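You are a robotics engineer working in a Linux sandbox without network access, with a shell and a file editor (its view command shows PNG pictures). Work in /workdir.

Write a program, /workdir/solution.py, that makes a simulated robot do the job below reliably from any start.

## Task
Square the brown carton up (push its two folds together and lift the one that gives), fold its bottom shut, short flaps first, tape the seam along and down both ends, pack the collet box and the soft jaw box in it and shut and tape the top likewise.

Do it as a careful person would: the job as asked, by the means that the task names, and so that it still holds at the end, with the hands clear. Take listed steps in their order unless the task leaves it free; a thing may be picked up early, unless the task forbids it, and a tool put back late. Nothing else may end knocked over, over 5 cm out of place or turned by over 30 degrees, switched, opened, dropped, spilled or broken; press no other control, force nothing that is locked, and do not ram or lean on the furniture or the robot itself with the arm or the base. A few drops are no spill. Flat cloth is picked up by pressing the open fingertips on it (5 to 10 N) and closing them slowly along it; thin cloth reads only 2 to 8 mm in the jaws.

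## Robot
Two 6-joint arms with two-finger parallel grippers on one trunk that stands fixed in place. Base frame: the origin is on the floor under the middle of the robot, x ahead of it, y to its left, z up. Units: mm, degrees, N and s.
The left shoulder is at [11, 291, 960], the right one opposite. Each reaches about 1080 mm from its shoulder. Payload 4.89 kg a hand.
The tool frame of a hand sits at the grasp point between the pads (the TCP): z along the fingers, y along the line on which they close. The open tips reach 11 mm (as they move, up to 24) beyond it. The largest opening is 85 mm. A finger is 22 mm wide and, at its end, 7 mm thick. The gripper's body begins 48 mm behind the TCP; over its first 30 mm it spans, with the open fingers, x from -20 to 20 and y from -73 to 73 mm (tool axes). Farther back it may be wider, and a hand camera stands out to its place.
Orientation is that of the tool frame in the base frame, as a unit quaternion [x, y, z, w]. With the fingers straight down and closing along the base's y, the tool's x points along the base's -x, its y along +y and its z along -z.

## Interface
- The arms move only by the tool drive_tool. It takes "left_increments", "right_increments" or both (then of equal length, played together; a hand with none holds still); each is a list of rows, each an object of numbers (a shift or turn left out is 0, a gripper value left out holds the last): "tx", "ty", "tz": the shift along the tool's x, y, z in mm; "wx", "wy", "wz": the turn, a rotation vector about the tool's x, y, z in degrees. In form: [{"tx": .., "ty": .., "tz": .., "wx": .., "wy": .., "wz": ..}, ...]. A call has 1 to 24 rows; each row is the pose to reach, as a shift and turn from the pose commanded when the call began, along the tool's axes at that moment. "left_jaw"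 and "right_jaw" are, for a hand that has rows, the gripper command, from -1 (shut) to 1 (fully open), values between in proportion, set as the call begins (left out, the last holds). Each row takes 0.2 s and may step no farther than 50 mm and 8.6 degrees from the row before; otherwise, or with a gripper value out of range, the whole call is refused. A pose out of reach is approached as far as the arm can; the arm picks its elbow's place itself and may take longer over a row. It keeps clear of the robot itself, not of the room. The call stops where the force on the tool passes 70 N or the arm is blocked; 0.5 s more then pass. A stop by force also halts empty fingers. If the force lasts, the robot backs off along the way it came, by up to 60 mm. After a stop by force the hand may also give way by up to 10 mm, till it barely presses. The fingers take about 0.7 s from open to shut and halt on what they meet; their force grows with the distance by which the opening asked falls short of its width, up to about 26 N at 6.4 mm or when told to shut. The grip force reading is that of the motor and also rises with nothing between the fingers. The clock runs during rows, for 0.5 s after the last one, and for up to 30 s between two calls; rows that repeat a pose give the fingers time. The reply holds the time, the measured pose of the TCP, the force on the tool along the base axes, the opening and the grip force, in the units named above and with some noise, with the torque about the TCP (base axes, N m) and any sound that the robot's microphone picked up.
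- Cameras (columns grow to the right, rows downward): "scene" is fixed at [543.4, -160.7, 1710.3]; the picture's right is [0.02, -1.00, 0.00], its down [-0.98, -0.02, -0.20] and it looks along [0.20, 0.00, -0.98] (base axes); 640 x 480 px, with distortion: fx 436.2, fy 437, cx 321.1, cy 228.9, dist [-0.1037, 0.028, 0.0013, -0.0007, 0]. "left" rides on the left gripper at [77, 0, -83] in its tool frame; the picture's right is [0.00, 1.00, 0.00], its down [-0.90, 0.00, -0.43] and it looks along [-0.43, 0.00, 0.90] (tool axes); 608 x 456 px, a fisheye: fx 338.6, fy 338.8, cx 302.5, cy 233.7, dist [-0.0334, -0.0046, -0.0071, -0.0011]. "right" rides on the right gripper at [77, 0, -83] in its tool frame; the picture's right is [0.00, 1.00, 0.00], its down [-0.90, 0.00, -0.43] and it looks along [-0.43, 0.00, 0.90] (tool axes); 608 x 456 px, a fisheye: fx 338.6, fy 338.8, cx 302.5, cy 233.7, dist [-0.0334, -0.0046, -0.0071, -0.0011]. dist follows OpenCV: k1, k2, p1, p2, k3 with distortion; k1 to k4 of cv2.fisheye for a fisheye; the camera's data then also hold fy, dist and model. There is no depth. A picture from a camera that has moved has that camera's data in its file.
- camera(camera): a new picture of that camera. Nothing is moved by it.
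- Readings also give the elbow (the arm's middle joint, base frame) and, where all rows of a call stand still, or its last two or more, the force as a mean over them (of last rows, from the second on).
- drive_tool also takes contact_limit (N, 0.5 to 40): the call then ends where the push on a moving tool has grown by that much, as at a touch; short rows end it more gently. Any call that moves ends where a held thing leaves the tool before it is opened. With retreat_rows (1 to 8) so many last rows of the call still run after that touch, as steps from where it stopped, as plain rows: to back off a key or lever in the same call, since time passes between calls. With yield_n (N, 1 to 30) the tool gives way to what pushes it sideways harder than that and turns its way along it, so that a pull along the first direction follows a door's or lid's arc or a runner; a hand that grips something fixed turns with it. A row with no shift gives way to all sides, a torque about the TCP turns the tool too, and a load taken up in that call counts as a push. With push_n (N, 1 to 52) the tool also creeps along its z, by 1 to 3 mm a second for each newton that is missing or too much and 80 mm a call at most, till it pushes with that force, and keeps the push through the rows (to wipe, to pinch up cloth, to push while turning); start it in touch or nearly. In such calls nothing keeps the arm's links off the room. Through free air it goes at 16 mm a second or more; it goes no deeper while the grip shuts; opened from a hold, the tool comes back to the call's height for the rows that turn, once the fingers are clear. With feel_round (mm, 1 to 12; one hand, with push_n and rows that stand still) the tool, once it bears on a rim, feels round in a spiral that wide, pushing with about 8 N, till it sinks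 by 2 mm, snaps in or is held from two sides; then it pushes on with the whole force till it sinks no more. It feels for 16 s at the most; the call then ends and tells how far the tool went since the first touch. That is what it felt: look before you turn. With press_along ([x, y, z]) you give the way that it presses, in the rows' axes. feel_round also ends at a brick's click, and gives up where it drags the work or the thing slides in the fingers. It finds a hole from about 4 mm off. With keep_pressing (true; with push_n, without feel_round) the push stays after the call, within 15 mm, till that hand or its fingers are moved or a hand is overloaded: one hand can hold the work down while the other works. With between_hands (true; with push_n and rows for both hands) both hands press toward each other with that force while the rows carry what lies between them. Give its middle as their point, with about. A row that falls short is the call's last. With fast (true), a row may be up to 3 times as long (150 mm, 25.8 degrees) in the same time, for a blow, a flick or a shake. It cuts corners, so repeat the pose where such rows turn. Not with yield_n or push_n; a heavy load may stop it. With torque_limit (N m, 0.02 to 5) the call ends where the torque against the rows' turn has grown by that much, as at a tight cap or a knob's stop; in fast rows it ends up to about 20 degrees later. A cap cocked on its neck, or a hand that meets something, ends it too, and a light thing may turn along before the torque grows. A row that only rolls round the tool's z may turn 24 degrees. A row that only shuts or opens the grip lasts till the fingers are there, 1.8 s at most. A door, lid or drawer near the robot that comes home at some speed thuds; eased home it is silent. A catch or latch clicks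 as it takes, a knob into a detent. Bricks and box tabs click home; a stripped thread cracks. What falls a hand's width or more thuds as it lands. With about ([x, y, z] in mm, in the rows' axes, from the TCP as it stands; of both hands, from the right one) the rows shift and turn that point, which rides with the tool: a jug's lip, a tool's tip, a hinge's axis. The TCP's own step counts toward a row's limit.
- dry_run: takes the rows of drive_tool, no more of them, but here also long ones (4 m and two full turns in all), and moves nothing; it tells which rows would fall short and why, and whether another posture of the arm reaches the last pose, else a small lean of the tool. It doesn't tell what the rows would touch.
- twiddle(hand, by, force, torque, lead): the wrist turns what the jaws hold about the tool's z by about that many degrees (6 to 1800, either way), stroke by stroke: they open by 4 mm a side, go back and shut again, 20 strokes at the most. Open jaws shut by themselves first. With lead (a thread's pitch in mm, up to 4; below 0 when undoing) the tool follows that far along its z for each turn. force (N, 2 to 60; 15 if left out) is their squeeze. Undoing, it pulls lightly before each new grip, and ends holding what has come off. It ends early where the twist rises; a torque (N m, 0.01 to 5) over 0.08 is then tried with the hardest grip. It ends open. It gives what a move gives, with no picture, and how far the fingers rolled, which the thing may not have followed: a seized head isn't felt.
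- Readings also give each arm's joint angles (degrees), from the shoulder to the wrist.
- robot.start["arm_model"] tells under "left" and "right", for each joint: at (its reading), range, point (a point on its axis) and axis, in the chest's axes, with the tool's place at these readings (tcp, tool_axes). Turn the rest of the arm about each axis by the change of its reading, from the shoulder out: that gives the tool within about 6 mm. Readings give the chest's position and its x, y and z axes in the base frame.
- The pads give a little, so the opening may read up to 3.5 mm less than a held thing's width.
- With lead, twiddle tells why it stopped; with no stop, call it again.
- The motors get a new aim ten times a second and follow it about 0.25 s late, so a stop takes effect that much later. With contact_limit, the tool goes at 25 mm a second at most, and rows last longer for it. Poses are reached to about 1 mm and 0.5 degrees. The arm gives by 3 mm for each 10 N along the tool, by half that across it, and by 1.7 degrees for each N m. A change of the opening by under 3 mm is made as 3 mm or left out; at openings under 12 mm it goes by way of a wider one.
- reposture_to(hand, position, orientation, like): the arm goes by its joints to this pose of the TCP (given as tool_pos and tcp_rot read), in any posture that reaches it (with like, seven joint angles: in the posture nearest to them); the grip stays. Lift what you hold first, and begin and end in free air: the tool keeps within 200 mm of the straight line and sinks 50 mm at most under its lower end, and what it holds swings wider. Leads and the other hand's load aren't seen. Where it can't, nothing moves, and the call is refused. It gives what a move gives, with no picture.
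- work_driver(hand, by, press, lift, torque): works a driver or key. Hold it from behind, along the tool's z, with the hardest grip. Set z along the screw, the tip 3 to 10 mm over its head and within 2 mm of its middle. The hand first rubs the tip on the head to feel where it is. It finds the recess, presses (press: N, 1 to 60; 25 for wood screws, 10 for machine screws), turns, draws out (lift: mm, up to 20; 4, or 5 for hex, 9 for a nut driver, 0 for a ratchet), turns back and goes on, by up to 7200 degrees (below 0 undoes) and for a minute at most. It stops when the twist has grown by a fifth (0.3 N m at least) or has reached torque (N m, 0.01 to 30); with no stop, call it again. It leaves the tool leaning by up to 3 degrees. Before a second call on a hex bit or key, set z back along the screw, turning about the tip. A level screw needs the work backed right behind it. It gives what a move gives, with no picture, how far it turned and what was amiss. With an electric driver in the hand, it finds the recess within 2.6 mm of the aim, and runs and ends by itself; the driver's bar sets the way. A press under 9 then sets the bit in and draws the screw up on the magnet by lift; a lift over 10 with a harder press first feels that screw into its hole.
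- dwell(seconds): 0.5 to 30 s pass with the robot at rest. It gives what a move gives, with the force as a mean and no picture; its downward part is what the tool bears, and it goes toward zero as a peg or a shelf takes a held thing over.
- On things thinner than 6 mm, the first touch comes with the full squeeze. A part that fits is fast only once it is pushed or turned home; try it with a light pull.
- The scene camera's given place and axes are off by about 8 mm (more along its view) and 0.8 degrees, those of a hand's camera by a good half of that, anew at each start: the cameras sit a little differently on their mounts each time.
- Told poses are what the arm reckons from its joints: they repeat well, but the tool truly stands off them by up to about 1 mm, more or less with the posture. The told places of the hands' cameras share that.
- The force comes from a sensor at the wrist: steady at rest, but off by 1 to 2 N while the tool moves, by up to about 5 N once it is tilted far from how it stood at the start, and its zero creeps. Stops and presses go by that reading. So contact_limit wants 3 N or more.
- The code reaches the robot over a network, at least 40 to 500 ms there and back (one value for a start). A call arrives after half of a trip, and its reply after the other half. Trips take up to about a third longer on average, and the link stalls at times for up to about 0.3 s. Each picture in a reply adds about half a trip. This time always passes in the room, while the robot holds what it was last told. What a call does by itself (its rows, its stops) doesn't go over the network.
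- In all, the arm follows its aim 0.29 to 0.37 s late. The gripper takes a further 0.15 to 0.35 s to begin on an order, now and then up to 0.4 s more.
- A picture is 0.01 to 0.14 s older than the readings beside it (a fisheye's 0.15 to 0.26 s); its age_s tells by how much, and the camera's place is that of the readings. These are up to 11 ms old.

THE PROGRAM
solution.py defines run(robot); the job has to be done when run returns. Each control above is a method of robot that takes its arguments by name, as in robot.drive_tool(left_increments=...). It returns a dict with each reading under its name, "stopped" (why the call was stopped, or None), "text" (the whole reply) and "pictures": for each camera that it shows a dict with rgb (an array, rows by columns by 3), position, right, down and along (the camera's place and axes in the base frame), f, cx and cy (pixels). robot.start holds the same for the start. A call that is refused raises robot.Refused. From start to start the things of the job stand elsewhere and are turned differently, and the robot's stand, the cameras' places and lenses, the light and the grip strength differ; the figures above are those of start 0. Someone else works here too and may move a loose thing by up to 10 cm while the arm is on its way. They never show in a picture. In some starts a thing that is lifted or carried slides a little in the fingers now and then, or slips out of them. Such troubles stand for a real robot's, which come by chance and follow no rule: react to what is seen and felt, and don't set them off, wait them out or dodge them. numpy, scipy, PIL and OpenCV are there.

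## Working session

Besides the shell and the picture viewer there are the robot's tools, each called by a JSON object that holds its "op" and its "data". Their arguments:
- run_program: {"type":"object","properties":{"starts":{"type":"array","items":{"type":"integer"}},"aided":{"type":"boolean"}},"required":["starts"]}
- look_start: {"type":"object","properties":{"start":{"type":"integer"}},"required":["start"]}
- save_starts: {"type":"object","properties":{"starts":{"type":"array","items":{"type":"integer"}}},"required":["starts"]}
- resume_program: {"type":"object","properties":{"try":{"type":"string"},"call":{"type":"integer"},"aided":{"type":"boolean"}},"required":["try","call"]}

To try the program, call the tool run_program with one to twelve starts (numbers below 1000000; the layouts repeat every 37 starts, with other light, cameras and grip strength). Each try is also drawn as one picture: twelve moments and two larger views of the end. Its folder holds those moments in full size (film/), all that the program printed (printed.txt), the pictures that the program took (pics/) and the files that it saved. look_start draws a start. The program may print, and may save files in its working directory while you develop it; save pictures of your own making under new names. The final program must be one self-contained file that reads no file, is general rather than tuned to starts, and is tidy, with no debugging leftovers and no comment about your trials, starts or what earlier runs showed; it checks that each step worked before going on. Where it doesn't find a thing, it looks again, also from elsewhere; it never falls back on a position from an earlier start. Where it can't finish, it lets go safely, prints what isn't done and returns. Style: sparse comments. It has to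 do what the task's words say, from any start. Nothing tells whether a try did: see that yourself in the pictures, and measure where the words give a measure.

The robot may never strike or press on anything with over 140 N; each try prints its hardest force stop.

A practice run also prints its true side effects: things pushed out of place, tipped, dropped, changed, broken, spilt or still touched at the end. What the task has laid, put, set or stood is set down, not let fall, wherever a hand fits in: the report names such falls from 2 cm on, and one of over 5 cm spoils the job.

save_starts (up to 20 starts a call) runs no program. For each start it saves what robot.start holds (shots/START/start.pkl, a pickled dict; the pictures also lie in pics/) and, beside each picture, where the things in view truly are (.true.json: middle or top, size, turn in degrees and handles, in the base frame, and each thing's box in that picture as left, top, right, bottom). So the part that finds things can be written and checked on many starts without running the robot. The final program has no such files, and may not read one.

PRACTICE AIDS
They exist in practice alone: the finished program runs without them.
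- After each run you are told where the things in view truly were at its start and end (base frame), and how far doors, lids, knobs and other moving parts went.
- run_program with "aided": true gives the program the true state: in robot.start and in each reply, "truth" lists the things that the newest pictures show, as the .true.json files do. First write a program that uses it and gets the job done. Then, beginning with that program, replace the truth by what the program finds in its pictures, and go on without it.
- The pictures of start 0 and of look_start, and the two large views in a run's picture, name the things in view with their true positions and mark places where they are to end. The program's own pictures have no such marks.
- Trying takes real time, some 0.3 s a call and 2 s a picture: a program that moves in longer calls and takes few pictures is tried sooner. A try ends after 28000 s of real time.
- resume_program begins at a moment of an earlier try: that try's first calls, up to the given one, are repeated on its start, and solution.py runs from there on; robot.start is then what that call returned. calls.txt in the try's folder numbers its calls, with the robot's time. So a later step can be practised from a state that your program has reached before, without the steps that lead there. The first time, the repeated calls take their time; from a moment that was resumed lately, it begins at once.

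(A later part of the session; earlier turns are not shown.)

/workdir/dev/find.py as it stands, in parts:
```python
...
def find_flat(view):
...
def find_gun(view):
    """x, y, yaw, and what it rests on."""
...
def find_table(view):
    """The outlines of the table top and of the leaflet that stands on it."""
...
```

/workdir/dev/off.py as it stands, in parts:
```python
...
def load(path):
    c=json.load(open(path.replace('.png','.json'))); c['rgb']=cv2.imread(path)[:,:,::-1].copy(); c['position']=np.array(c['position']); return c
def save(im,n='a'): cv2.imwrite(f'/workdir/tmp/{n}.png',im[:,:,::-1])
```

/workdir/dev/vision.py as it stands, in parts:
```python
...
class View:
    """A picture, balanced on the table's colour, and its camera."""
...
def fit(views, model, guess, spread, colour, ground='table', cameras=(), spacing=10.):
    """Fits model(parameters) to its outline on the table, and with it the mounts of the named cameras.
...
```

```bash
cd /workdir; sed -n 470,1032p solution.py
```

```text
def carton_blocks(centre, R, corner=90., upper=(0, 0, 0, 0), lower=(0, 0, 0, 0)):
    """R holds the long way, the way across and the tube's axis. Flaps: near, right, far, left."""
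    a, b, c = R.T
    slant = a * cosd(corner) + b * sind(corner)
    parts = []
    for i, (along, half, middle) in enumerate(((a, LONG, -slant * WIDE), (slant, WIDE, a * LONG),
                                               (-a, LONG, slant * WIDE), (-slant, WIDE, -a * LONG))):
        out, height = np.cross(along, c), HIGH - 4 * (i % 2)
        middle = centre + middle + out * BOARD / 2
        parts.append((middle, np.column_stack([along, c, out]), (half, height, BOARD / 2)))
        for end, fold in ((c, upper[i]), (-c, lower[i])):
            way = end * cosd(fold) - out * sind(fold)
            parts.append((middle + end * height + way * FLAP / 2, np.column_stack([along, way, np.cross(along, way)]),
                          (half - 3, FLAP / 2, BOARD / 2)))
    return blocks(parts)


def lying_carton(x, y, yaw, corner, **flaps):
    """On a long wall, with the `upper` flaps on the near side."""
    a = heading(yaw)
    centre = np.array([x, y, TABLE + BOARD + WIDE * sind(corner)])
    return carton_blocks(centre, np.column_stack([a, UP, np.cross(a, UP)]), corner, **flaps)


class Carton(NamedTuple):
    xy: np.ndarray
    yaw: float
    turns: int = 0      # quarter turns since it lay flat
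    corner: float = 2.
    upper: tuple = (0, 0, 0, 0)
    lower: tuple = (0, 0, 0, 0)

    @property
    def centre(self):
        return np.array([*self.xy, TABLE + (ON_SIDE, ON_FLAPS, ON_SIDE, ON_BOTTOM)[self.turns]])

    @property
    def top(self):
        return self.centre[2] + (HIGH + FLAP * max(cosd(self.upper).max(), 0) if self.turns % 2 else ON_SIDE)

    @property
    def ways(self):
        """Along it to the right, and across it away from the robot."""
        return heading(self.yaw), heading(self.yaw + 90)

    def turned(self):
        swapped = self._replace(upper=self.lower, lower=self.upper) if self.turns % 2 else self
        return swapped._replace(turns=self.turns + 1)

    def shape(self, p):
        if self.turns % 2:
            return carton_blocks(np.array([*p[:2], self.centre[2]]), level(p[2]), p[3], p[4:], self.lower)
        return lying_carton(*p[:4], upper=p[4:], lower=self.lower)

    def fitted(self, views, spacing=10.):
        p, agree, against = fit(views, self.shape, [*self.xy, self.yaw, self.corner, *self.upper],
                                [40, 40, 15, 8, 12, 12, 12, 12], 'brown', spacing=spacing)
        return self._replace(xy=p[:2], yaw=p[2], corner=p[3], upper=tuple(p[4:])), agree, against


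def box_blocks(x, y, yaw, size, floor):
    return blocks([((x, y, floor + size[2] / 2), level(yaw), size / 2)])


# The gun's frame: x from the handle to the nose, z along the roller, down as it lies.
HUB, PLATE, ROLLER = np.array([36., -9., -24.]), np.array([36., 10., 30.]), np.array([143., 51., 0.])
HUB_RADIUS, ROLL_RADIUS, GRASP = 35.8, 53., np.array([-88., 18., 0.])
RESTS = {       # the ways it can lie: turn about the handle, rise of the nose, height
    'side': (180, 0, 29.), 'wrong side': (0, 0, 27.), 'roll': (90, 22, 48.), 'roller': (-90, 7, 45.)}


def disc(pose, centre, radius, half_thickness):
    p, R = pose
    return [(p + R @ centre, R @ level(k), (radius, radius * np.tan(np.radians(7.5)), half_thickness))
            for k in range(0, 180, 15)]


def lying_gun(x, y, yaw, rest='side'):
    roll, pitch, height = RESTS[rest]
    return np.array([x, y, TABLE + height]), level(yaw) @ turn([0, -1, 0], pitch) @ turn([1, 0, 0], roll)


def gun_blocks(pose):
    p, R = pose
    return blocks(disc(pose, HUB * [1, 1, 0], ROLL_RADIUS, 24.) + [(p + R @ GRASP, R, (62, 10, 15)), (p + R @ ROLLER, R, (11, 11, 24))])


# ---------------------------------------------------------------- finding things

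CELL = 4.


def overhead(height):
    return level_grid(np.array([760., -40., TABLE + height]), np.eye(3), 680, 760, CELL)


def patches(mask, grid, close, shrink):
    """Outlines in base x, y of the patches of an overhead mask, the largest first."""
    mask = mask.astype(np.uint8)
    for kind, size in ((cv2.MORPH_CLOSE, close), (cv2.MORPH_OPEN, shrink)):
        mask = cv2.morphologyEx(mask, kind, cv2.getStructuringElement(cv2.MORPH_ELLIPSE, (size, size)))
    outlines = [np.float32(c[:, 0] * CELL + grid[0, 0, :2])
                for c in cv2.findContours(mask, cv2.RETR_EXTERNAL, cv2.CHAIN_APPROX_NONE)[0]]
    return sorted(outlines, key=cv2.contourArea, reverse=True)


def rectangles(view, colour, height, least_area):
    """x, y, yaw of the long side, length and width of each patch of a colour."""
    grid = overhead(height)
    for patch in patches(view.sample(view.mask(colour), grid) > .5, grid, 3, 3)[:4]:
        if cv2.contourArea(patch) > least_area:
            (x, y), (length, width), yaw = cv2.minAreaRect(patch)
            yield (x, y, yaw, length, width) if length > width else (x, y, yaw + 90, width, length)


def flat_carton(p):
    return lying_carton(*p, 2.)


def slot_darkness(view, x, y, yaw):
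    """How plainly the slots between the upper flaps show where this pose has them."""
    grid = level_grid(np.array([x, y, TABLE + 12]) + heading(yaw) * (40 - WIDE), level(yaw), 14, 110, 2)
    grid = grid[np.abs(np.arange(-110, 111, 2)) > 60]
    value = view.sample(view.hsv[..., 2], grid)
    return np.mean(np.median(value, axis=1) - value[:, 3:-3].min(1))


def find_flat(view):
    for x, y, yaw, _, _ in rectangles(view, 'card', 10, 35000):
        x, y, yaw = fit([view], flat_carton, [x, y, yaw], [50, 50, 20], 'brown')[0]
        guess = max((x, y, yaw), (x, y, yaw + 180), key=lambda p: slot_darkness(view, *p))
        pose, agree, against = fit([view], flat_carton, guess, [50, 50, 20], 'brown')
        if agree > 30 and against < .45:
            return Carton(pose[:2], wrap(pose[2]))


def find_opened(view):
    """Roughly where the opened carton stands."""
    return next((np.array(r[:2]) for r in rectangles(view, 'brown', 90, 20000)), None)


def box_inside(view, name, carton):
    """How far along the carton's floor a box lies from the middle, if it shows there."""
    colour, size = BOXES[name]
    grid = level_grid(carton.centre + UP * (size[2] - FLOOR), level(carton.yaw), LONG, WIDE, 2)
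    seen = view.sample(view.mask(colour), grid) > .5
    if seen.sum() * 4 > .4 * size[1] * size[2]:
        return np.median(np.nonzero(seen)[1]) * 2 - LONG


def tape_shows(view, carton):
    """Whether the tape shows along this hand's half of the seam and down its end."""
    out, across = carton.ways[0] * SIDES[view.name], heading(carton.yaw + carton.corner)
    points = carton.centre + UP * ON_BOTTOM + np.array(
        [out * s for s in range(10, 91, 20)] + [out * (LONG + BOARD) - UP * s for s in (13, 30, 50)])
    saturation = view.sample(view.hsv[..., 1], points[:, None] + np.arange(-56, 57, 2)[:, None] * across)
    beside = np.median(np.hstack([saturation[:, :11], saturation[:, -11:]]), axis=1)
    return (np.median(saturation[:, 20:-20], axis=1) > beside + .1).all()


def find_box(view, name, floor=TABLE, ground='table'):
    """x, y, yaw and the size as it lies."""
    colour, size = BOXES[name]
    for x, y, yaw, _, _ in rectangles(view, colour, 25, 1500):
        fits = [(fit([view], lambda p: box_blocks(*p, s, floor), [x, y, yaw], [50, 50, 20], colour, ground, spacing=5.), s)
                for s in (size, size[[0, 2, 1]])]
        (pose, agree, against), lying = max(fits, key=lambda f: f[0][1] * (1 - f[0][2]) * (1.15 if f[1] is size else 1))
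        if agree > 28 and against < .2:
            return pose, lying


def find_gun(view):
    """x, y, yaw, and what it rests on."""
    fits = []
    for x, y, way, length, width in rectangles(view, 'red', 35, 1500):
        for yaw, rest in product((way, way + 180), RESTS) if length > 1.5 * width else ():
            guess = [x, y] - (lying_gun(0, 0, yaw, rest)[1] @ GRASP)[:2]
            pose, agree, against = fit([view], lambda p: gun_blocks(lying_gun(*p, rest)), [*guess, yaw], [50, 50, 20], 'warm')
            if agree > 18 and against < .35:
                fits.append((agree * (1 - against), np.array([*pose[:2], wrap(pose[2])]), rest))
    return max(fits, key=lambda f: f[0])[1:] if fits else None


def find_table(view):
    """The outlines of the table top and of the leaflet that stands on it."""
    grid = overhead(0)
    _, saturation, value = cv2.split(view.sample(view.hsv, grid))
    blue = (view.sample(view.mask('table'), grid) > .5) & (np.abs(saturation - .43) < .11) & (np.abs(value - .67) < .15)
    top = patches(blue | (view.sample(view.mask('brown'), grid) > .5), grid, 3, 9)
    if top and cv2.contourArea(top[0]) > 1.5e5:
        seen = np.vstack(patches(blue & filled(top[0], grid), grid, 1, 9))
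        white = patches((saturation < .2) & (value > .6) & filled(cv2.convexHull(seen), grid), grid, 5, 3)
        return squared_off(seen), cv2.convexHull(white[0]) if white else None


def squared_off(seen):
    """The table's rectangle, from the outline of the part in sight and its front edge."""
    def on_front_edge(R):
        depth = seen @ R[:, 1]
        return (depth < depth.min() + 2 * CELL).sum()
    R = max((level(WORK_YAW + skew)[:2, :2] for skew in range(-20, 21)), key=on_front_edge)
    (left, front), (right, back) = (seen @ R).min(0), (seen @ R).max(0)
    back = min(back, front + TABLE_DEPTH)
    return np.float32(np.array([[left, front], [right, front], [right, back], [left, back]]) @ R.T)


def filled(outline_xy, grid):
    return cv2.fillPoly(np.zeros(grid.shape[:2], np.uint8), [np.int32((outline_xy - grid[0, 0, :2]) / CELL)], 1) > 0


def inside(outline_xy, point):
    """How far a point lies inside an outline; negative outside."""
    return cv2.pointPolygonTest(outline_xy, (float(point[0]), float(point[1])), True)


# ---------------------------------------------------------------- poses of the hands

WORK_YAW, TURN_YAW = -45., -72.         # how the carton lies for folding and taping, and for turning
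BEST_SPOT = np.array([690., -40.])      # where both arms have most room
SET_TIME = 7.       # seconds for a bent crease to take its set
CARRY_SWING = -15.
HOLDS = ((0, LONG, 50), (0, LONG, 62), (-90, WIDE, 62))    # turn, half span, slope of the fingers
SPRING = .58        # the share of its bend that a crease keeps


def upright(point, yaw):
    return np.asarray(point, float), leaning(heading(yaw), 0)


HOME = {'left': upright([430, 480, 1050], 180), 'right': upright([430, -520, 1050], 180)}


def above(hand, spot, yaw, height):
    """A reachable pose from which the hand's camera, standing toward `yaw`, looks at the spot."""
    spot = np.array([spot[0], spot[1], 0.])
    for back in range(0, 500, 20):
        pose = upright(toward(spot, SHOULDER * [1, SIDES[hand], 0], back) + heading(yaw) * 45 + UP * (TABLE + height), yaw)
        if slack(hand, pose) > 8:
            return pose


def pinch(centre, yaw, swung, gap, hold):
    """Fingertips on two opposite walls. The open right hand is swung about the line between them; the shut left one is a pivot."""
    poses, (skew, half, steep) = {}, hold
    for h, angle, tip in (('left', CARRY_SWING, TIP), ('right', swung, 19)):
        out, e = SIDES[h] * heading(yaw + skew), UP * cosd(angle) + heading(yaw + skew + 90) * sind(angle)
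        poses[h] = placed(centre + out * (half + gap), axes(-out * cosd(steep) - e * sind(steep), out), [-11, 0, tip])
    return poses


def on_flap(hinge, out, fold, R, radius=52., gap=0., face=1):
    """Shut fingertips on the outer (face 1) or inner (-1) face of a flap folded inward by `fold`."""
    along, normal = UP * cosd(fold) - out * sind(fold), (out * cosd(fold) + UP * sind(fold)) * face
    corner = 11 * abs(R[:, 0] @ normal) + 7 * abs(R[:, 1] @ normal)
    away = np.maximum(normal, [-1, -1, 0])
    return placed(hinge + along * radius + normal * (BOARD / 2 + corner) + away * gap, R, [0, 0, TIP])


def paths(steps):
    return {h: [step[h] for step in steps] for h in steps[0]}


def handle_grip(along, lean, depth=1.):
    """The hand's pose in the gun's frame."""
    return np.array([along, 18., depth]), turn([0, 1, 0], lean)


def trailing_grip(angle):
    """The hand's pose, in the frame of the gun as it will lie, while the gun stands on its nose at this angle to the vertical."""
    return shifted(handle_grip(-115., 50., -3.), [300 * (1 - sind(angle)), 0, -275 * cosd(angle)])


HANDLE, GRIP_ALONG, GRIP_LEAN, READY_ANGLE = 22., -43., 25., 128.
TAPING_GRIP, END_GRIP = handle_grip(GRIP_ALONG, GRIP_LEAN), handle_grip(-128., 50., -3.)
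WRONG_SIDE_GRIP = handle_grip(-115., 145., 0.)


def gun_near(pose, goal, distance, angle):
    return np.linalg.norm(pose[:2] - goal[:2]) < distance and abs(wrap(pose[2] - goal[2])) < angle


def gun_upright(roller, way, angle):
    """The gun with its roller at a point, travelling along `way`, the handle raised from it by `angle`."""
    ahead, axle = -(way * cosd(angle) + UP * sind(angle)), np.cross(way, UP)
    return placed(roller, np.column_stack([ahead, np.cross(axle, ahead), axle]), ROLLER)


# ---------------------------------------------------------------- one pass of the tape gun

class Taping:
    """Gun poses are the roller's place along and above the middle of the seam, and the handle's angle."""

    def __init__(self, job):
        self.job, self.arms = job, job.arms
        self.a, self.v = job.carton.ways
        self.top = job.carton.centre + UP * ON_BOTTOM
        self.angle = READY_ANGLE
        self.hold = None    # the left hand's pose while it holds the carton down

    def gun(self, along, height, angle):
        return compose(gun_upright(self.top + self.a * along + UP * height, -self.a, angle), self.job.gun_grip)

    def roller(self):
        gun = compose(self.arms.pose('right'), inverse(self.job.gun_grip))
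        return np.array([self.a, self.v, UP]) @ (located(gun, ROLLER) - self.top)

    def move(self, *points, step=8, **options):
        self.angle = points[-1][2]
        done = self.arms.move(right=[self.gun(*p) for p in points], step=step, twist=5, carrying=['right'], **options)
        if not self.job.holds_gun():
            raise Trouble('the tape gun slipped out')
        if np.linalg.norm(self.arms.force('right')) > 22:
            raise Trouble('the tape gun is caught')
        return done

    def check_grip(self):
        if not self.job.see_grip():
            raise Trouble('the tape gun slid in the fingers')

    def bear_on_end(self, side, height, angle):
        """Feels for an end wall and presses the roller on it. Returns where it touches and where to keep it."""
        self.arms.tare('right')
        if self.move((side * 102, height, angle), contact_limit=4):
            raise Trouble('the roller did not meet the end of the carton')
        wall = self.roller()[0]
        for depth in (3.5, 4.7, 6):
            self.move((wall - side * depth, height, angle), left=self.hold, step=3)
            if side * self.arms.force('right') @ self.a > 4:
                break
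        return wall, wall - side * depth

    def up_right_end(self):
        hold = placed(self.top - self.a * 65 - UP * 4, leaning(-self.a, 25), [11, 0, 18])
        self.arms.come_down(self.top[2] + 90, {'left': 62}, left=shifted(hold, UP * 55))
        self.arms.move(left=hold, step=6)
        self.hold = hold
        self.check_grip()
        if not self.move((135, -46, 135), contact_limit=8):
            raise Trouble('the tape gun met something')
        self.check_grip()
        wall, x = self.bear_on_end(1, -46, 135)
        self.move((x, -12, 135))
        self.move((wall - 1.5, -5.5, 110), (wall - 1.5, 2, 90), (wall - 4.5, 6.5, 75), (wall - 10.5, 8, 68),
                  (82, 7, 66), (45, 7, 66))
        return wall - LONG - 15

    def along_seam(self, middle):
        """The left hand makes way and holds the carton at its far edge."""
        arms, a = self.arms, self.a
        hold = placed(self.top - a * 40 + self.v * 58 - UP * 5, leaning(self.v, 40), [11, 0, TIP])
        lifted = shifted(arms.aim['left'], UP * 30)
        off, over = shifted(lifted, UP * 20 - a * 30), shifted(hold, UP * 45 - a * 30)
        self.hold = None
        arms.move(left=[lifted, off] + swing('left', off, over) + [shifted(hold, UP * 30)], jaws={'left': 0})
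        self.hold = hold
        self.check_grip()
        self.move((45, 7, 66), left=hold)
        self.move((0, 7, 62), (-50, 7, 55), (middle - 97, 7, 45))
        self.move((middle - 113, 9, 40), (middle - 125, 2, 32), (middle - 125, -7, 24))

    def down_left_end(self):
        self.check_grip()
        wall, _ = self.bear_on_end(-1, -7, 24)
        self.move((wall - 7, -7, 24), (wall - 7, -22, 24))      # the roller would catch on the wall's upper edge
        wall, x = self.bear_on_end(-1, -22, 24)
        self.move((x, -49, 31))
        self.arms.heard = ''
        for angle, gap in ((56, .5), (60, -1), (63, -2)):       # tips the blade onto the wall
            if 'snap' not in self.arms.heard:
                self.move((wall - gap, -45, 44), (wall - gap, -45, angle))

    def leave(self):
        """The carton is held down till the gun is away, since uncut tape would drag it."""
        if self.arms.width('right') > 8:
            x, _, height = self.roller()
            x += 30 * np.sign(x) * (height < 0)
            angle = np.clip(self.angle, 50, READY_ANGLE)
            over = [(0, 45, 75)] if x < 0 else []
            way = [(x, height, self.angle), (x, 45, angle), *over, (220, 45, READY_ANGLE)]
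            self.arms.move(left=self.hold, right=[self.gun(*point) for point in way], step=45, twist=8, carrying=['right'])
        self.arms.settle('left')
        self.arms.lift('left', 35, step=10)

    def run(self):
        try:
            self.along_seam(self.up_right_end())
            self.down_left_end()
        finally:
            self.leave()


# ---------------------------------------------------------------- the job

class Job:
    def __init__(self, robot):
        self.arms = Arms(robot)
        self.mounts = {camera: np.zeros(6) for camera in ('scene',) + HANDS}
        self.carton = self.table = self.leaflet = self.spot = None
        self.boxes, self.packed, self.seated, self.box_grip = {}, {}, set(), None
        self.gun = self.gun_home = self.gun_grip = None

    # ------------------------------------------------------------ looking

    def view(self, camera):
        return View(camera, self.arms.picture(camera), self.mounts)

    def passing(self):
        """A height at which the empty hands pass over the carton."""
        return max(self.carton.top + 45 if self.carton else 0, TABLE + 210)

    def view_from(self, hand, pose):
        self.arms.travel(self.passing(), jaws={hand: 85}, **{hand: pose})
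        self.arms.wait()
        return self.view(hand)

    def go_home(self, *hands):
        away = [h for h in hands if np.linalg.norm(self.arms.aim[h][0] - HOME[h][0]) > 10]
        if away:
            self.arms.travel(self.passing(), jaws={h: 85 for h in away}, **{h: HOME[h] for h in away})

    def search(self, finder, what, hands=HANDS):
        """Looks from above, then with the hands from several places."""
        self.go_home(*hands)
        found = finder(self.view('scene'))
        for hand in hands:
            spots = ((950, -400), (900, -150), (700, -250)) if hand == 'right' else ((600, 250), (550, 0), (750, 50))
            for spot in spots:
                if found is None:
                    self.go_home(*(h for h in hands if h != hand))
                    found = finder(self.view_from(hand, above(hand, spot, 200, 330)))
        if found is None:
            raise Trouble(f'the {what} is not in sight')
        return found

    def calibrate(self):
        """Finds the cameras' true mounts from turned and shifted views of the flat carton."""
        self.mounts.update({camera: np.zeros(6) for camera in self.mounts})
        guess = self.search(find_flat, 'carton')
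        a, views = heading(WORK_YAW)[:2], []
        for hand, stands in (('left', ((135, 0), (225, -110), (225, 60), (315, 0))),
                             ('right', ((225, 110), (225, -60), (135, 0), (45, 0)))):
            views += [self.view_from(hand, above(hand, guess.xy + a * shift, yaw, 190)) for yaw, shift in stands]
            self.go_home(hand)
        views.append(self.view('scene'))
        pose, agree, against = fit(views, flat_carton, [*guess.xy, guess.yaw], [50, 50, 20], 'brown', cameras=tuple(self.mounts))
        if agree < 300 or against > .06:
            raise Trouble('the views of the carton disagree')
        self.carton = Carton(pose[:2], pose[2])
        return views[-1]

    def survey(self):
        scene = self.calibrate()
        self.table, self.leaflet = find_table(scene) or self.search(find_table, 'table')
        for name in BOXES:
            self.boxes[name] = find_box(scene, name) or self.search(lambda view: find_box(view, name), name)
        self.gun, _ = find_gun(scene) or self.search(find_gun, 'tape gun')
        self.spot = self.work_spot()

    def from_leaflet(self, point):
        return 1e3 if self.leaflet is None else -inside(self.leaflet, point)

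    def from_carton(self, point):
        carton = self.carton
        if carton.corner < 8:
            return 1e3
        return max(np.abs((point - carton.centre) @ level(carton.yaw)) - [LONG + 10, WIDE + 30, carton.top - carton.centre[2]])

    def clearance(self, point):
        """How far a point is from the leaflet and from the opened carton."""
        return min(self.from_leaflet(point), self.from_carton(point))

    def room(self, pose):
        return min(self.clearance(point) for point in pose[0] + HAND_OUTLINE @ pose[1].T)

    def work_spot(self):
        a, v = level(WORK_YAW)[:2, :2].T
        gun = np.array([located(lying_gun(*self.gun), [x, y, 0])[:2]
                        for x, y in ((-150, 8), (-80, 8), (0, -50), (38, -64), (76, -50), (141, 40))])

        def cost(p):
            beside = (gun - p)[np.abs((gun - p) @ v) < 140] @ a
            lacks = (135 - inside(self.table, p), 245 - self.from_leaflet(p), 300 - beside.min(initial=1e3),
                     from_shoulder(p + a * 150) - 800)
            return np.linalg.norm(p - BEST_SPOT) + np.maximum(lacks, 0) @ [12, 6, 6, 3]
        return min((BEST_SPOT + a * i + v * j for i in range(-160, 61, 10) for j in range(-200, 101, 5)), key=cost)

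    def end_views(self, hands, over):
        poses = {}
        for h in hands:
            out = SIDES[h] * self.carton.ways[0]
            options = [(np.array([*self.carton.xy, over]) + out * (175 - 5 * k), leaning(out, 12 - k)) for k in range(13)]
            overhead_view = above(h, self.carton.xy, self.carton.yaw - 90, over + 40 - TABLE)
            poses[h] = next((pose for pose in options if slack(h, pose) > 6), overhead_view)
        self.arms.travel(over, jaws={h: 85 for h in hands}, **poses)
        self.arms.wait()
        return [self.view(h) for h in hands]

    def see_carton(self, hands=HANDS, others=()):
        """Fits the opened carton, as it should be or as one of the `others`, to views of its ends."""
        def best(fits):
            return max(fits, key=lambda f: f[1] * (1 - 1.5 * f[2]) * (1.15 if f is fits[0] else 1))

        guesses = [self.carton, *others]
        for attempt in range(4):
            views = self.end_views(hands, max(g.top for g in guesses) + 45)
            carton, agree, against = best([g.fitted(views) for g in guesses])
            if agree < 30 * len(views) or against > .2:
                near = best([self.carton._replace(xy=self.carton.xy + [i, j], yaw=self.carton.yaw + spin).fitted(views, 20.)
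                             for i, j, spin in product(range(-90, 91, 45), range(-90, 91, 45), (0, -30, 30))])[0]
                carton, agree, against = best([g._replace(xy=near.xy, yaw=near.yaw).fitted(views) for g in guesses]
                                              + [(carton, agree, against)])
            if agree >= 30 * len(views) and against <= .35:
                moved, self.carton = np.linalg.norm(carton.xy - self.carton.xy), carton
                if moved < 60:
                    return views
            elif attempt:
                self.carton = self.carton._replace(xy=self.search(find_opened, 'carton', hands))
            guesses = [g._replace(xy=self.carton.xy, yaw=self.carton.yaw) for g in guesses]
        raise Trouble('the carton is not as it should be')

    # ------------------------------------------------------------ sliding things

    def stroke(self, hand, path, height, opening):
        """Poses that take the fingertips along a path of x, y and turn, as far as the arm reaches."""
        path = np.array(path, float)
        path = np.vstack([np.linspace(p, q, int(np.abs((q - p) / [15, 15, 4]).max()) + 2) for p, q in zip(path, path[1:])])
        tip = np.interp(opening, (0, 60, 85), (TIP, 18.5, 11))

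        def possible(pose):
            return slack(hand, pose) > 8 and (pose[0] + HAND_OUTLINE @ pose[1].T)[:, 2].min() > TABLE + 25

        def reached(side, lean):
            poses = (placed([x, y, height], leaning(heading(side + spin), lean), [11 * np.sign(lean), 0, tip]) for x, y, spin in path)
            return list(takewhile(possible, poses)), lean

        def room(pose):
            return min(self.room(pose), *(self.from_carton(joint) - 60 for joint in solve(hand, pose)[2]))

        def merit(option):
            poses, lean = option
            return 25 * len(poses) - abs(lean) + min(min(slack(hand, p), 30) + 5 * min(room(p), 20) for p in poses[::3])

        options = [reached(side, lean) for side in range(0, 360, 15) for lean in (0, 20, -20, 35, -35, 50, -50, 60)]
        if not any(poses for poses, _ in options):
            raise Trouble('a thing lies out of reach')
        return max((option for option in options if option[0]), key=merit)[0]

    def drag(self, hand, path, height, opening):
        """Presses the fingertips on a thing and slides it. False if it was not there."""
        arms, poses = self.arms, self.stroke(hand, path, height, opening)
        arms.travel(self.passing(), jaws={hand: opening}, **{hand: shifted(poses[0], UP * 25)})
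        touched = not arms.move(step=4, contact_limit=5, **{hand: shifted(poses[0], -UP * 8)})
        level_off = arms.aim[hand][0][2] - poses[0][0][2]
        on_it = touched and level_off < 8
        if on_it:
            arms.move(**{hand: [shifted(pose, UP * (level_off - 4)) for pose in poses]})
        arms.lift(hand, 35)
        return on_it

    # ------------------------------------------------------------ the boxes
```

```bash
cd /workdir; sed -n 1455,1684p solution.py
```

```text
                self.seated.add(name)
                continue
            self.lower_into_place(name)
            self.check_carton()
        raise Trouble('a box is not in the carton')

    # ------------------------------------------------------------ the tape gun

    def see_gun(self):
        for attempt in range(8):
            found = find_gun(self.view_from('right', above('right', self.gun, 200 + 25 * (attempt % 3), 260 + 35 * (attempt % 3))))
            self.gun, rest = found or self.search(find_gun, 'tape gun')
            if found and rest == 'side':
                return
            if found and rest == 'wrong side':
                self.flip_gun()
            elif found:
                self.tip_gun(rest)
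        raise Trouble('the tape gun is not seen lying on its side')

    def tip_gun(self, rest):
        """Tips a gun that stands on edge onto its side; a level push would only slide it."""
        arms, pose = self.arms, lying_gun(*self.gun, rest)
        start, end = (located(pose, [*HUB[:2], z]) for z in (-50, 40))
        poses = self.stroke('right', [(*start[:2], 0), (*end[:2], 0)], start[2] + 27, 0)
        arms.travel(self.passing(), jaws={'right': 0}, right=shifted(poses[0], UP * 60))
        if arms.move(right=poses[0], step=8, contact_limit=6):
            arms.move(right=shifted(poses[-1], UP * 40), step=10, contact_limit=15)
        arms.lift('right', 50)

    def flip_gun(self):
        """Lifts a gun on its wrong side by the tail till it hangs, rolls the wrist, and trails it down again."""
        arms, goal = self.arms, self.within_reach(trailing_grip(20), 12, [50, 50, 30])
        grip = compose(lying_gun(*self.gun, 'wrong side'), WRONG_SIDE_GRIP)
        down = [compose(lying_gun(*goal), trailing_grip(angle)) for angle in range(20, 91, 10)]
        hanging = raised('right', shifted(grip, heading(self.gun[2]) * 100), down[0][0][2] + 15)
        way = [hanging] + swing('right', hanging, down[0])
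        reached = min(slack('right', pose) for pose in [grip] + way) > 4
        if not (reached and self.room(grip) > 20 and gun_near(self.gun, goal, 150, 60)):
            self.drag_gun(goal, 'wrong side')
        elif self.grip_handle(grip):
            if arms.move(right=way, step=20, carrying=['right']):
                arms.move(right=down, step=8, contact_limit=15, carrying=['right'])
            self.leave_handle()
            self.gun = goal

    def holds_gun(self):
        return abs(self.arms.width('right') - HANDLE) < 6

    def note_gun_home(self):
        if self.gun_home is None:
            self.gun_home = self.gun

    def grip_handle(self, grip):
        arms = self.arms
        arms.travel(TABLE + 130, jaws={'right': 70}, right=shifted(grip, UP * 50))
        if arms.move(right=grip, step=10, contact_limit=6):
            arms.grip(5, right=0)
            if self.holds_gun():
                self.note_gun_home()
                return True
        self.leave_handle()
        return False

    def leave_handle(self):
        self.gun_grip = None
        self.arms.grip(right=70)
        self.arms.move(right=raised('right', backed(self.arms.aim['right'], 25), self.arms.aim['right'][0][2] + 70))

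    def drag_gun(self, goal, rest='side'):
        """Slides and turns it with the fingertips on its roll, or on the plate behind the roll."""
        face, opening = (HUB, 76) if rest == 'side' else (PLATE, 40)
        start, end = (located(lying_gun(*pose, rest), face) for pose in (self.gun, goal))
        if from_shoulder(start) > 1040:
            return self.pull_gun(rest)
        end = toward(SHOULDER[:2], end[:2], 960)
        path = [(*start[:2], 0), (*toward(end, start[:2], 100), 0), (*end, wrap(goal[2] - self.gun[2]))]
        if self.drag('right', path, start[2], opening):
            self.note_gun_home()
            self.gun = goal

    def pull_gun(self, rest):
        """Draws a far gun nearer by the rim of its roll, its roller or its handle, whichever is nearest."""
        pose = lying_gun(*self.gun, rest)
        rim = toward(located(pose, HUB * [1, 1, 0]), SHOULDER * [1, 1, 0] + UP * pose[0][2], 43)
        parts = (rim + UP * 24, located(pose, ROLLER) + UP * 24, located(pose, GRASP - [30, 0, 0]) + UP * 15)
        start = min(parts, key=from_shoulder)
        if self.drag('right', [(*start[:2], 0), (*toward(start[:2], SHOULDER[:2], 100), 0)], start[2], 0):
            self.note_gun_home()

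    def slide_gun(self, goal):
        """By the end of its handle, which reaches farthest; a gun that lies askew is first dragged back."""
        (place, R), end = (compose(lying_gun(*pose), END_GRIP) for pose in (self.gun, goal))
        grips = [grip for grip in ((place, level(-skew) @ R) for skew in range(0, 41, 4))
                 if slack('right', grip) > 8 and joint_travel('right', grip, end) < 100]
        if not grips or not gun_near(self.gun, goal, 200, 50):
            self.drag_gun(goal)
        elif self.grip_handle(grips[0]):
            self.arms.move(right=end, step=12, twist=3, carrying=['right'])
            self.leave_handle()
            self.gun = goal

    def within_reach(self, grip, spare, spread):
        """The pose of the gun, near its home, where the hand reaches this grip."""
        home = self.gun if self.gun_home is None else self.gun_home

        def cost(change):
            pose = home + change
            lacks = spare - slack('right', compose(lying_gun(*pose), grip)), 70 - inside(self.table, pose)
            return np.linalg.norm(change / spread) + np.maximum(lacks, 0).sum()
        return home + min((np.array([x, y, spin], float) for x in range(-200, 1, 10) for y in (-30, 0, 30)
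                           for spin in range(-40, 1, 4)), key=cost)

    def gun_path(self, lying):
        """From just off the table to upright beside the carton."""
        a = heading(WORK_YAW)
        lifted = shifted(lying, UP * 60)
        ready = compose(gun_upright(np.array([*self.spot, TABLE + 150]) + a * 220, -a, READY_ANGLE), TAPING_GRIP)
        return [lifted] + swing('right', lifted, ready)

    def see_grip(self):
        """Measures how the gun sits in the hand, from its red hub."""
        view, hand = self.view('right'), self.arms.pose('right')

        def hub(p):
            return blocks(disc(compose(hand, inverse(handle_grip(*p[:3]))), HUB + [0, p[3], 0], HUB_RADIUS, .1))
        p, agree, _ = max((fit([view], hub, [GRIP_ALONG, GRIP_LEAN + droop, 1, 2], [10, 10, .7, 4], 'red', None, spacing=8.)
                           for droop in (2, 12)), key=lambda f: f[1])
        if agree > 12:
            self.gun_grip = handle_grip(*p[:3])
        return agree > 12 and abs(p[0] - GRIP_ALONG) < 20 and abs(p[1] - GRIP_LEAN) < 16

    def take_gun(self):
        for _ in range(10):
            self.see_gun()
            grip = compose(lying_gun(*self.gun), TAPING_GRIP)
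            goal = self.within_reach(TAPING_GRIP, 25, [50, 50, 30])
            if slack('right', grip) < 10 or not gun_near(self.gun, goal, 120, 35):
                self.slide_gun(goal)
            elif self.grip_handle(grip):
                self.gun_grip = TAPING_GRIP
                if self.arms.move(right=self.gun_path(grip), step=35, twist=8, carrying=['right']):
                    self.arms.wait()
                    if self.see_grip():
                        return
                self.lay_gun_down()
        raise Trouble('the tape gun could not be taken')

    def lay_gun_down(self):
        arms = self.arms
        lying = compose(lying_gun(*self.gun), self.gun_grip)
        path = self.gun_path(lying)[::-1] + [shifted(lying, UP * 40)]
        if arms.width('right') > 8 and arms.move(right=path, step=35, twist=8, carrying=['right']):
            arms.move(right=shifted(lying, -UP * 3), step=5, contact_limit=12)
        self.leave_handle()

    def tape(self):
        for _ in range(3):
            self.take_gun()
            try:
                self.see_carton(('left',))
                if self.in_place():
                    Taping(self).run()
            finally:
                self.lay_gun_down()
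                views = self.expect(90, 90, 90)
            if all(tape_shows(view, self.carton) for view in views):
                self.carton = self.carton._replace(upper=(90, 90, 90, 90))
                return
        raise Trouble('the tape does not cover the seam and both ends')

    def return_gun(self):
        goal = self.within_reach(END_GRIP, 8, [30, 30, 24])
        for _ in range(6):
            self.see_gun()
            if gun_near(self.gun, goal, 15, 5):
                return
            self.slide_gun(goal)
        raise Trouble('the tape gun is not back in its place')

    # ------------------------------------------------------------ the whole

    def withdraw(self):
        """Sets down what the hands hold and takes them out of the way."""
        arms = self.arms
        arms.settle(*HANDS)
        self.put_back()
        if self.gun_grip is not None:
            self.lay_gun_down()
        arms.grip(**{h: arms.width(h) + 12 for h in HANDS})
        for h in HANDS:
            with suppress(Trouble):
                arms.move(**{h: backed(arms.aim[h], 30)}, step=10)
        self.go_home(*HANDS)

    def attempt(self, step):
        """Tries a step several times. Returns what stood in the way, or None once it is done."""
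        failure = None
        for _ in range(5):
            try:
                if failure and self.carton and self.carton.corner > 8:
                    self.make_room()
                    self.check_carton()
                return step()
            except (Trouble, self.arms.robot.Refused) as trouble:
                failure = str(trouble)
            with suppress(Trouble, self.arms.robot.Refused):
                self.withdraw()
        return failure

    def finish(self):
        self.return_gun()
        self.go_home(*HANDS)


def run(robot):
    job = Job(robot)
    steps = [('find the things', job.survey), ('make room', job.make_room), ('square the carton', job.square),
             ('stand it bottom up', job.stand_up), ('fold the bottom', job.fold_bottom), ('tape the bottom', job.tape),
             ('turn it over', job.turn_over), ('pack the boxes', job.pack), ('fold the top', job.fold_top),
             ('tape the top', job.tape), ('put the tape gun back', job.finish)]
    for i, (_, step) in enumerate(steps):
        failure = job.attempt(step)
        if failure:
            if job.gun_home is not None and step != job.finish:
                job.attempt(job.finish)
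            print(f'Stopped, since {failure}. Not done: ' + ', '.join(name for name, _ in steps[i:]) + '.')
            return
    print('The carton is packed and taped.')
```

```bash
cd /workdir; sed -n '158,235p' runs/069_start347/calls.txt | cut -c1-260
```

```text
158 354.2 s drive_tool
159 356.7 s drive_tool
160 358.9 s drive_tool
161 360.0 s drive_tool
162 362.7 s drive_tool
163 363.7 s dwell
164 363.8 s camera
165 369.1 s drive_tool
166 371.5 s drive_tool
167 373.9 s drive_tool
168 375.0 s drive_tool
169 377.7 s drive_tool
170 378.8 s dwell
171 378.8 s camera
172 383.6 s drive_tool
173 386.0 s drive_tool
174 388.3 s drive_tool
175 389.4 s drive_tool
176 392.1 s drive_tool
177 393.1 s dwell
178 393.2 s camera
179 398.0 s drive_tool
180 400.5 s drive_tool
181 402.8 s drive_tool
182 403.8 s drive_tool
183 406.5 s drive_tool
184 407.6 s dwell
185 407.6 s camera
186 412.6 s drive_tool
187 415.0 s drive_tool
188 417.3 s drive_tool
189 418.4 s drive_tool
190 421.0 s drive_tool
191 422.1 s dwell
192 422.2 s camera
193 426.9 s drive_tool
194 429.4 s drive_tool
195 431.6 s drive_tool
196 432.7 s drive_tool
197 435.4 s drive_tool
198 436.4 s dwell
199 436.5 s camera
200 441.0 s drive_tool
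201 443.4 s drive_tool
202 445.7 s drive_tool
203 446.8 s drive_tool
204 448.3 s drive_tool
205 449.6 s drive_tool
206 450.8 s drive_tool
207 455.5 s drive_tool
208 455.6 s camera
209 461.4 s drive_tool
210 463.3 s drive_tool
211 464.4 s dwell
212 464.4 s camera
213 464.6 s camera
214 470.6 s drive_tool
215 471.6 s dwell
216 471.7 s camera
217 476.6 s drive_tool
218 479.0 s drive_tool
219 481.2 s drive_tool
220 482.3 s drive_tool
221 485.0 s drive_tool
222 486.1 s dwell
223 486.1 s camera
224 491.1 s drive_tool
225 493.6 s drive_tool
226 495.9 s drive_tool
227 496.9 s drive_tool
228 499.6 s drive_tool
229 500.7 s dwell
230 500.8 s camera
231 505.2 s drive_tool
232 507.7 s drive_tool
233 509.9 s drive_tool
234 511.0 s drive_tool
235 513.9 s drive_tool
```

```bash
cd /workdir; cat dev/off.py; cat dev/sheet.py; cat tmp/c4.py; cat dev/x13.py; cat dev/mkx.sh
```

```text
import pickle,glob,os,sys,json
for f in ('base.py','vision.py','find.py','poses.py','job.py','dbg.py','body.py'): exec(open('/workdir/dev/'+f).read())
def LOG(*a): pass
def SAY(*a): pass
def load(path):
    c=json.load(open(path.replace('.png','.json'))); c['rgb']=cv2.imread(path)[:,:,::-1].copy(); c['position']=np.array(c['position']); return c
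def save(im,n='a'): cv2.imwrite(f'/workdir/tmp/{n}.png',im[:,:,::-1])
import cv2,numpy as np,glob,sys,os
run=sorted(glob.glob('/workdir/runs/*'))[-1] if sys.argv[1]=='.' else glob.glob(f'/workdir/runs/{sys.argv[1]}*')[0]
pat=sys.argv[2] if len(sys.argv)>2 else '*'
cols=int(sys.argv[3]) if len(sys.argv)>3 else 3
sl=eval('np.s_['+sys.argv[4]+']') if len(sys.argv)>4 else slice(None)
fs=sorted(glob.glob(f'{run}/pics/*{pat}*.png'),key=lambda f:int(os.path.basename(f).split('_')[0]))[sl]
w=min(1920//cols,960); h=w*3//4
a=[]
for f in fs:
    im=cv2.resize(cv2.imread(f),(w,h),interpolation=cv2.INTER_AREA if w<608 else cv2.INTER_CUBIC)
    cv2.putText(im,os.path.basename(f)[:-4],(5,18),0,.6,(0,255,255),2); a.append(im)
while len(a)%cols: a.append(a[0]*0)
cv2.imwrite('/workdir/tmp/a.png',np.vstack([np.hstack(a[i:i+cols]) for i in range(0,len(a),cols)]))
print(run,len(fs))
exec(open('/workdir/dev/off.py').read())
d='runs/066_start330/pics/'
mounts={c:np.zeros(6) for c in ('scene','left','right')}
V=lambda k: View(k.split('_')[1],load(d+k+'.png'),mounts)
g=find_flat(V('002_scene'))
ks=sorted(os.path.basename(f)[:-4] for f in glob.glob(d+'*.png'))[4:11]
fit([V(k) for k in ks], flat_carton, [*g.xy, g.yaw], [50, 50, 20], 'brown', cameras=tuple(mounts))
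print('home',find_gun(V(ks[-1]))); T=find_table(V(ks[-1])); print(T[0], T[1][:,0].min(0),T[1][:,0].max(0))
ims=[]
for k in '435_right 447_right 455_right 462_right 475_right 467_scene'.split():
    v=V(k); print(k,find_gun(v),v.data['position']); ims.append(cv2.resize(v.data['rgb'],(456,342),interpolation=cv2.INTER_AREA))
save(np.vstack([np.hstack(ims[:3]),np.hstack(ims[3:])]))

def run(robot):
    import glob,json,os
    robot=Counted(robot,0); job=Job(robot); d='/workdir/runs/066_start330/pics/'
    def V(k):
        c=json.load(open(d+k+'.json')); c['rgb']=cv2.imread(d+k+'.png')[:,:,::-1].copy(); c['position']=np.array(c['position'])
        return View(k.split('_')[1],c,job.mounts)
    g=find_flat(V('002_scene')); ks=sorted(os.path.basename(f)[:-4] for f in glob.glob(d+'*.png'))[4:11]
    fit([V(k) for k in ks], flat_carton, [*g.xy, g.yaw], [50, 50, 20], 'brown', cameras=tuple(job.mounts))
    scene=V(ks[-1]); job.table,job.leaflet=find_table(scene); job.gun=job.gun_home=find_gun(scene)[0]; job.spot=job.work_spot()
    job.carton=Carton(job.spot,-45,3,88,(52,89,52,89),(90,90,90,90)); job.packed={n:0 for n in BOXES}; job.seated=set(BOXES)
    job.see_carton()
    for step in STEPS:
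        f=job.attempt(getattr(job,step))
        if f: print('GAVE UP',step,f); return
    print('all done')
STEPS=['tape','finish']
#!/bin/bash
# usage: mkx.sh xfile LAST run step
cd /workdir/dev; ./mk.sh $2 $3 $4; cat $1 >> ../solution.py
```

```bash
cd /workdir; cat > tmp/d1.py <<'E'
exec(open('/workdir/dev/off.py').read())
d='runs/%s/pics/'%sys.argv[1]
mounts={c:np.zeros(6) for c in ('scene','left','right')}
V=lambda k: View(k.split('_')[1],load(d+k+'.png'),mounts)
g=find_flat(V('002_scene'))
ks=sorted(os.path.basename(f)[:-4] for f in glob.glob(d+'*.png'))[4:13]
fit([V(k) for k in ks], flat_carton, [*g.xy, g.yaw], [50, 50, 20], 'brown', cameras=tuple(mounts))
print('home',find_gun(V(ks[-1]))); T=find_table(V(ks[-1])); print(T[0], T[1][:,0].min(0),T[1][:,0].max(0))
ims=[]
for k in sys.argv[2:]:
    v=V(k); print(k,find_gun(v),v.data['position']); im=cv2.resize(v.data['rgb'],(456,342),interpolation=cv2.INTER_AREA); cv2.putText(im,k,(5,18),0,.6,(255,255,0),2); ims.append(im)
while len(ims)%3: ims.append(ims[0]*0)
save(np.vstack([np.hstack(ims[i:i+3]) for i in range(0,len(ims),3)]))
E
python3 tmp/d1.py 069_start347 164_right 176_right 183_right 191_right 237_right 565_right
```

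```text
home (array([1070.6, -283.4,   37.9]), 'side')
[[ 214.  182.]
 [1034. -638.]
 [1516. -156.]
 [ 696.  664.]] [804. -40.] [1240.  412.]
164_right (array([1070.4, -283.7,   38.2]), 'side') [ 836.7 -341.2 1083.8]
176_right (array([1119.7, -258.8,  100.6]), 'side') [ 836.5 -341.6 1084.4]
183_right (array([1121.8, -258.3,  100.3]), 'side') [ 825.9 -327.7 1083.2]
191_right (array([1121.8, -258.4,  100.4]), 'side') [ 828.2 -326.3 1083.7]
237_right (array([1128.7, -258. ,   98.3]), 'side') [ 834.5 -327.2 1083.8]
565_right (array([1179.8, -263. ,   84.8]), 'side') [ 827.3 -339.9 1082.1]
```

View /workdir/tmp/a.png

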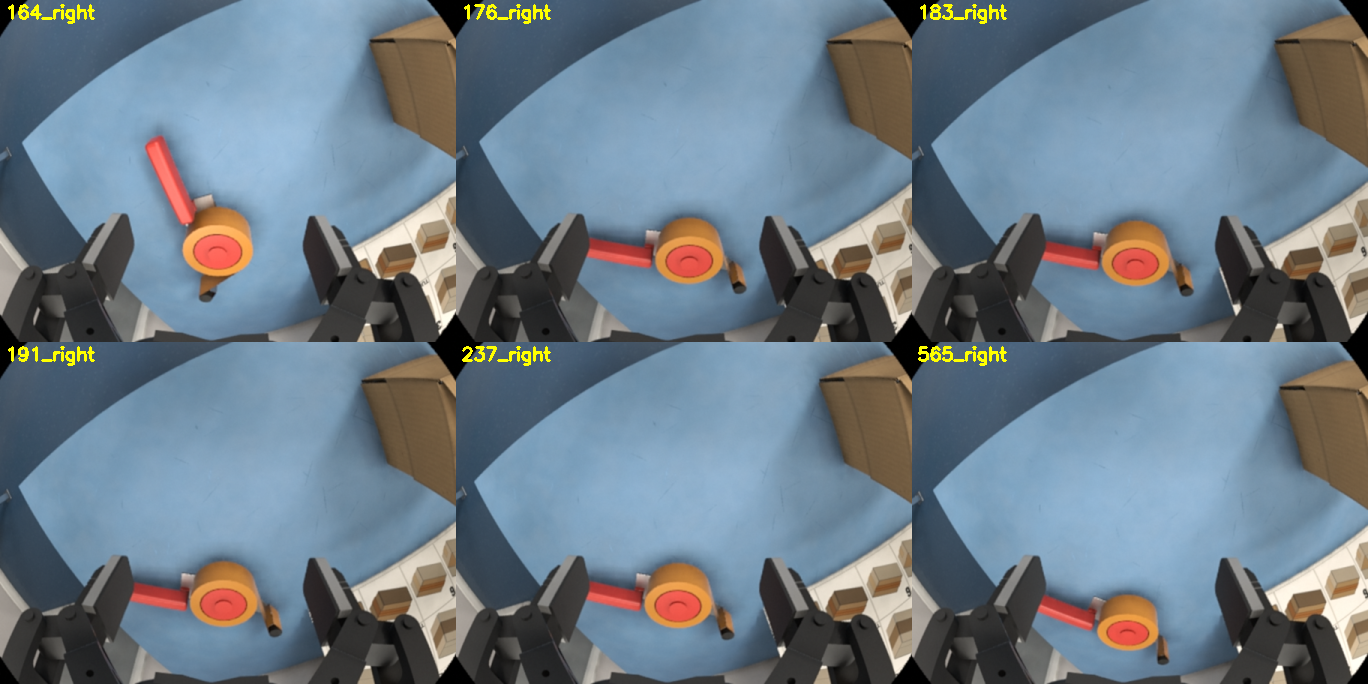

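```bash
cd /workdir; sed -n '140,165p' runs/069_start347/calls.txt | cut -c1-260; ls runs/069_start347/film; cat runs/069_start347/pics/176_right.json | head -50 | tr -d '\n ' | cut -c1-600
```

```text
140 315.7 s drive_tool
141 320.4 s drive_tool
142 321.4 s dwell
143 321.5 s camera
144 326.3 s drive_tool
145 328.8 s drive_tool
146 331.1 s drive_tool
147 332.1 s drive_tool
148 334.8 s drive_tool
149 335.9 s dwell
150 335.9 s camera
151 340.4 s drive_tool
152 342.8 s drive_tool
153 345.1 s drive_tool
154 346.1 s drive_tool
155 348.8 s drive_tool
156 349.9 s dwell
157 349.9 s camera
158 354.2 s drive_tool
159 356.7 s drive_tool
160 358.9 s drive_tool
161 360.0 s drive_tool
162 362.7 s drive_tool
163 363.7 s dwell
164 363.8 s camera
165 369.1 s drive_tool
00_0s.png
01_45s.png
02_77s.png
03_141s.png
04_222s.png
05_359s.png
06_481s.png
07_668s.png
08_809s.png
09_985s.png
10_1138s.png
11_1242s.png
{"position":[836.5,-341.6,1084.4],"right":[-0.3434,0.9392,0.001],"down":[0.8486,0.3098,0.4289],"along":[0.4025,0.1481,-0.9033],"f":338.6,"cx":302.5,"cy":233.7,"fy":338.8,"dist":[-0.0334,-0.0046,-0.0071,-0.0011],"model":"fisheye","age_s":0.216}
```

```bash
cd /workdir; python3 tmp/d1.py 069_start338 213_right 225_right 237_right 240_scene 253_right 257_right 260_right 265_scene 290_right
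```

```text
home None
[[ 250.   78.]
 [1038. -710.]
 [1524. -224.]
 [ 736.  564.]] [780. -76.] [1216.  436.]
213_right (array([1062.6, -455.9,   46.7]), 'side') [ 846.7 -494.9 1083.5]
225_right (array([1053. , -455.7,   34.3]), 'side') [ 838.4 -493.6 1083.6]
237_right None [ 838.9 -494.7 1084.2]
240_scene None [ 766.3 -450.  1668.2]
253_right None [ 815.7 -444.1 1153.4]
257_right None [ 765.9 -198.6 1152.5]
260_right None [ 585.6 -291.9 1154.4]
265_scene None [ 766.3 -450.  1668.2]
290_right None [ 838.7 -493.6 1085. ]
```

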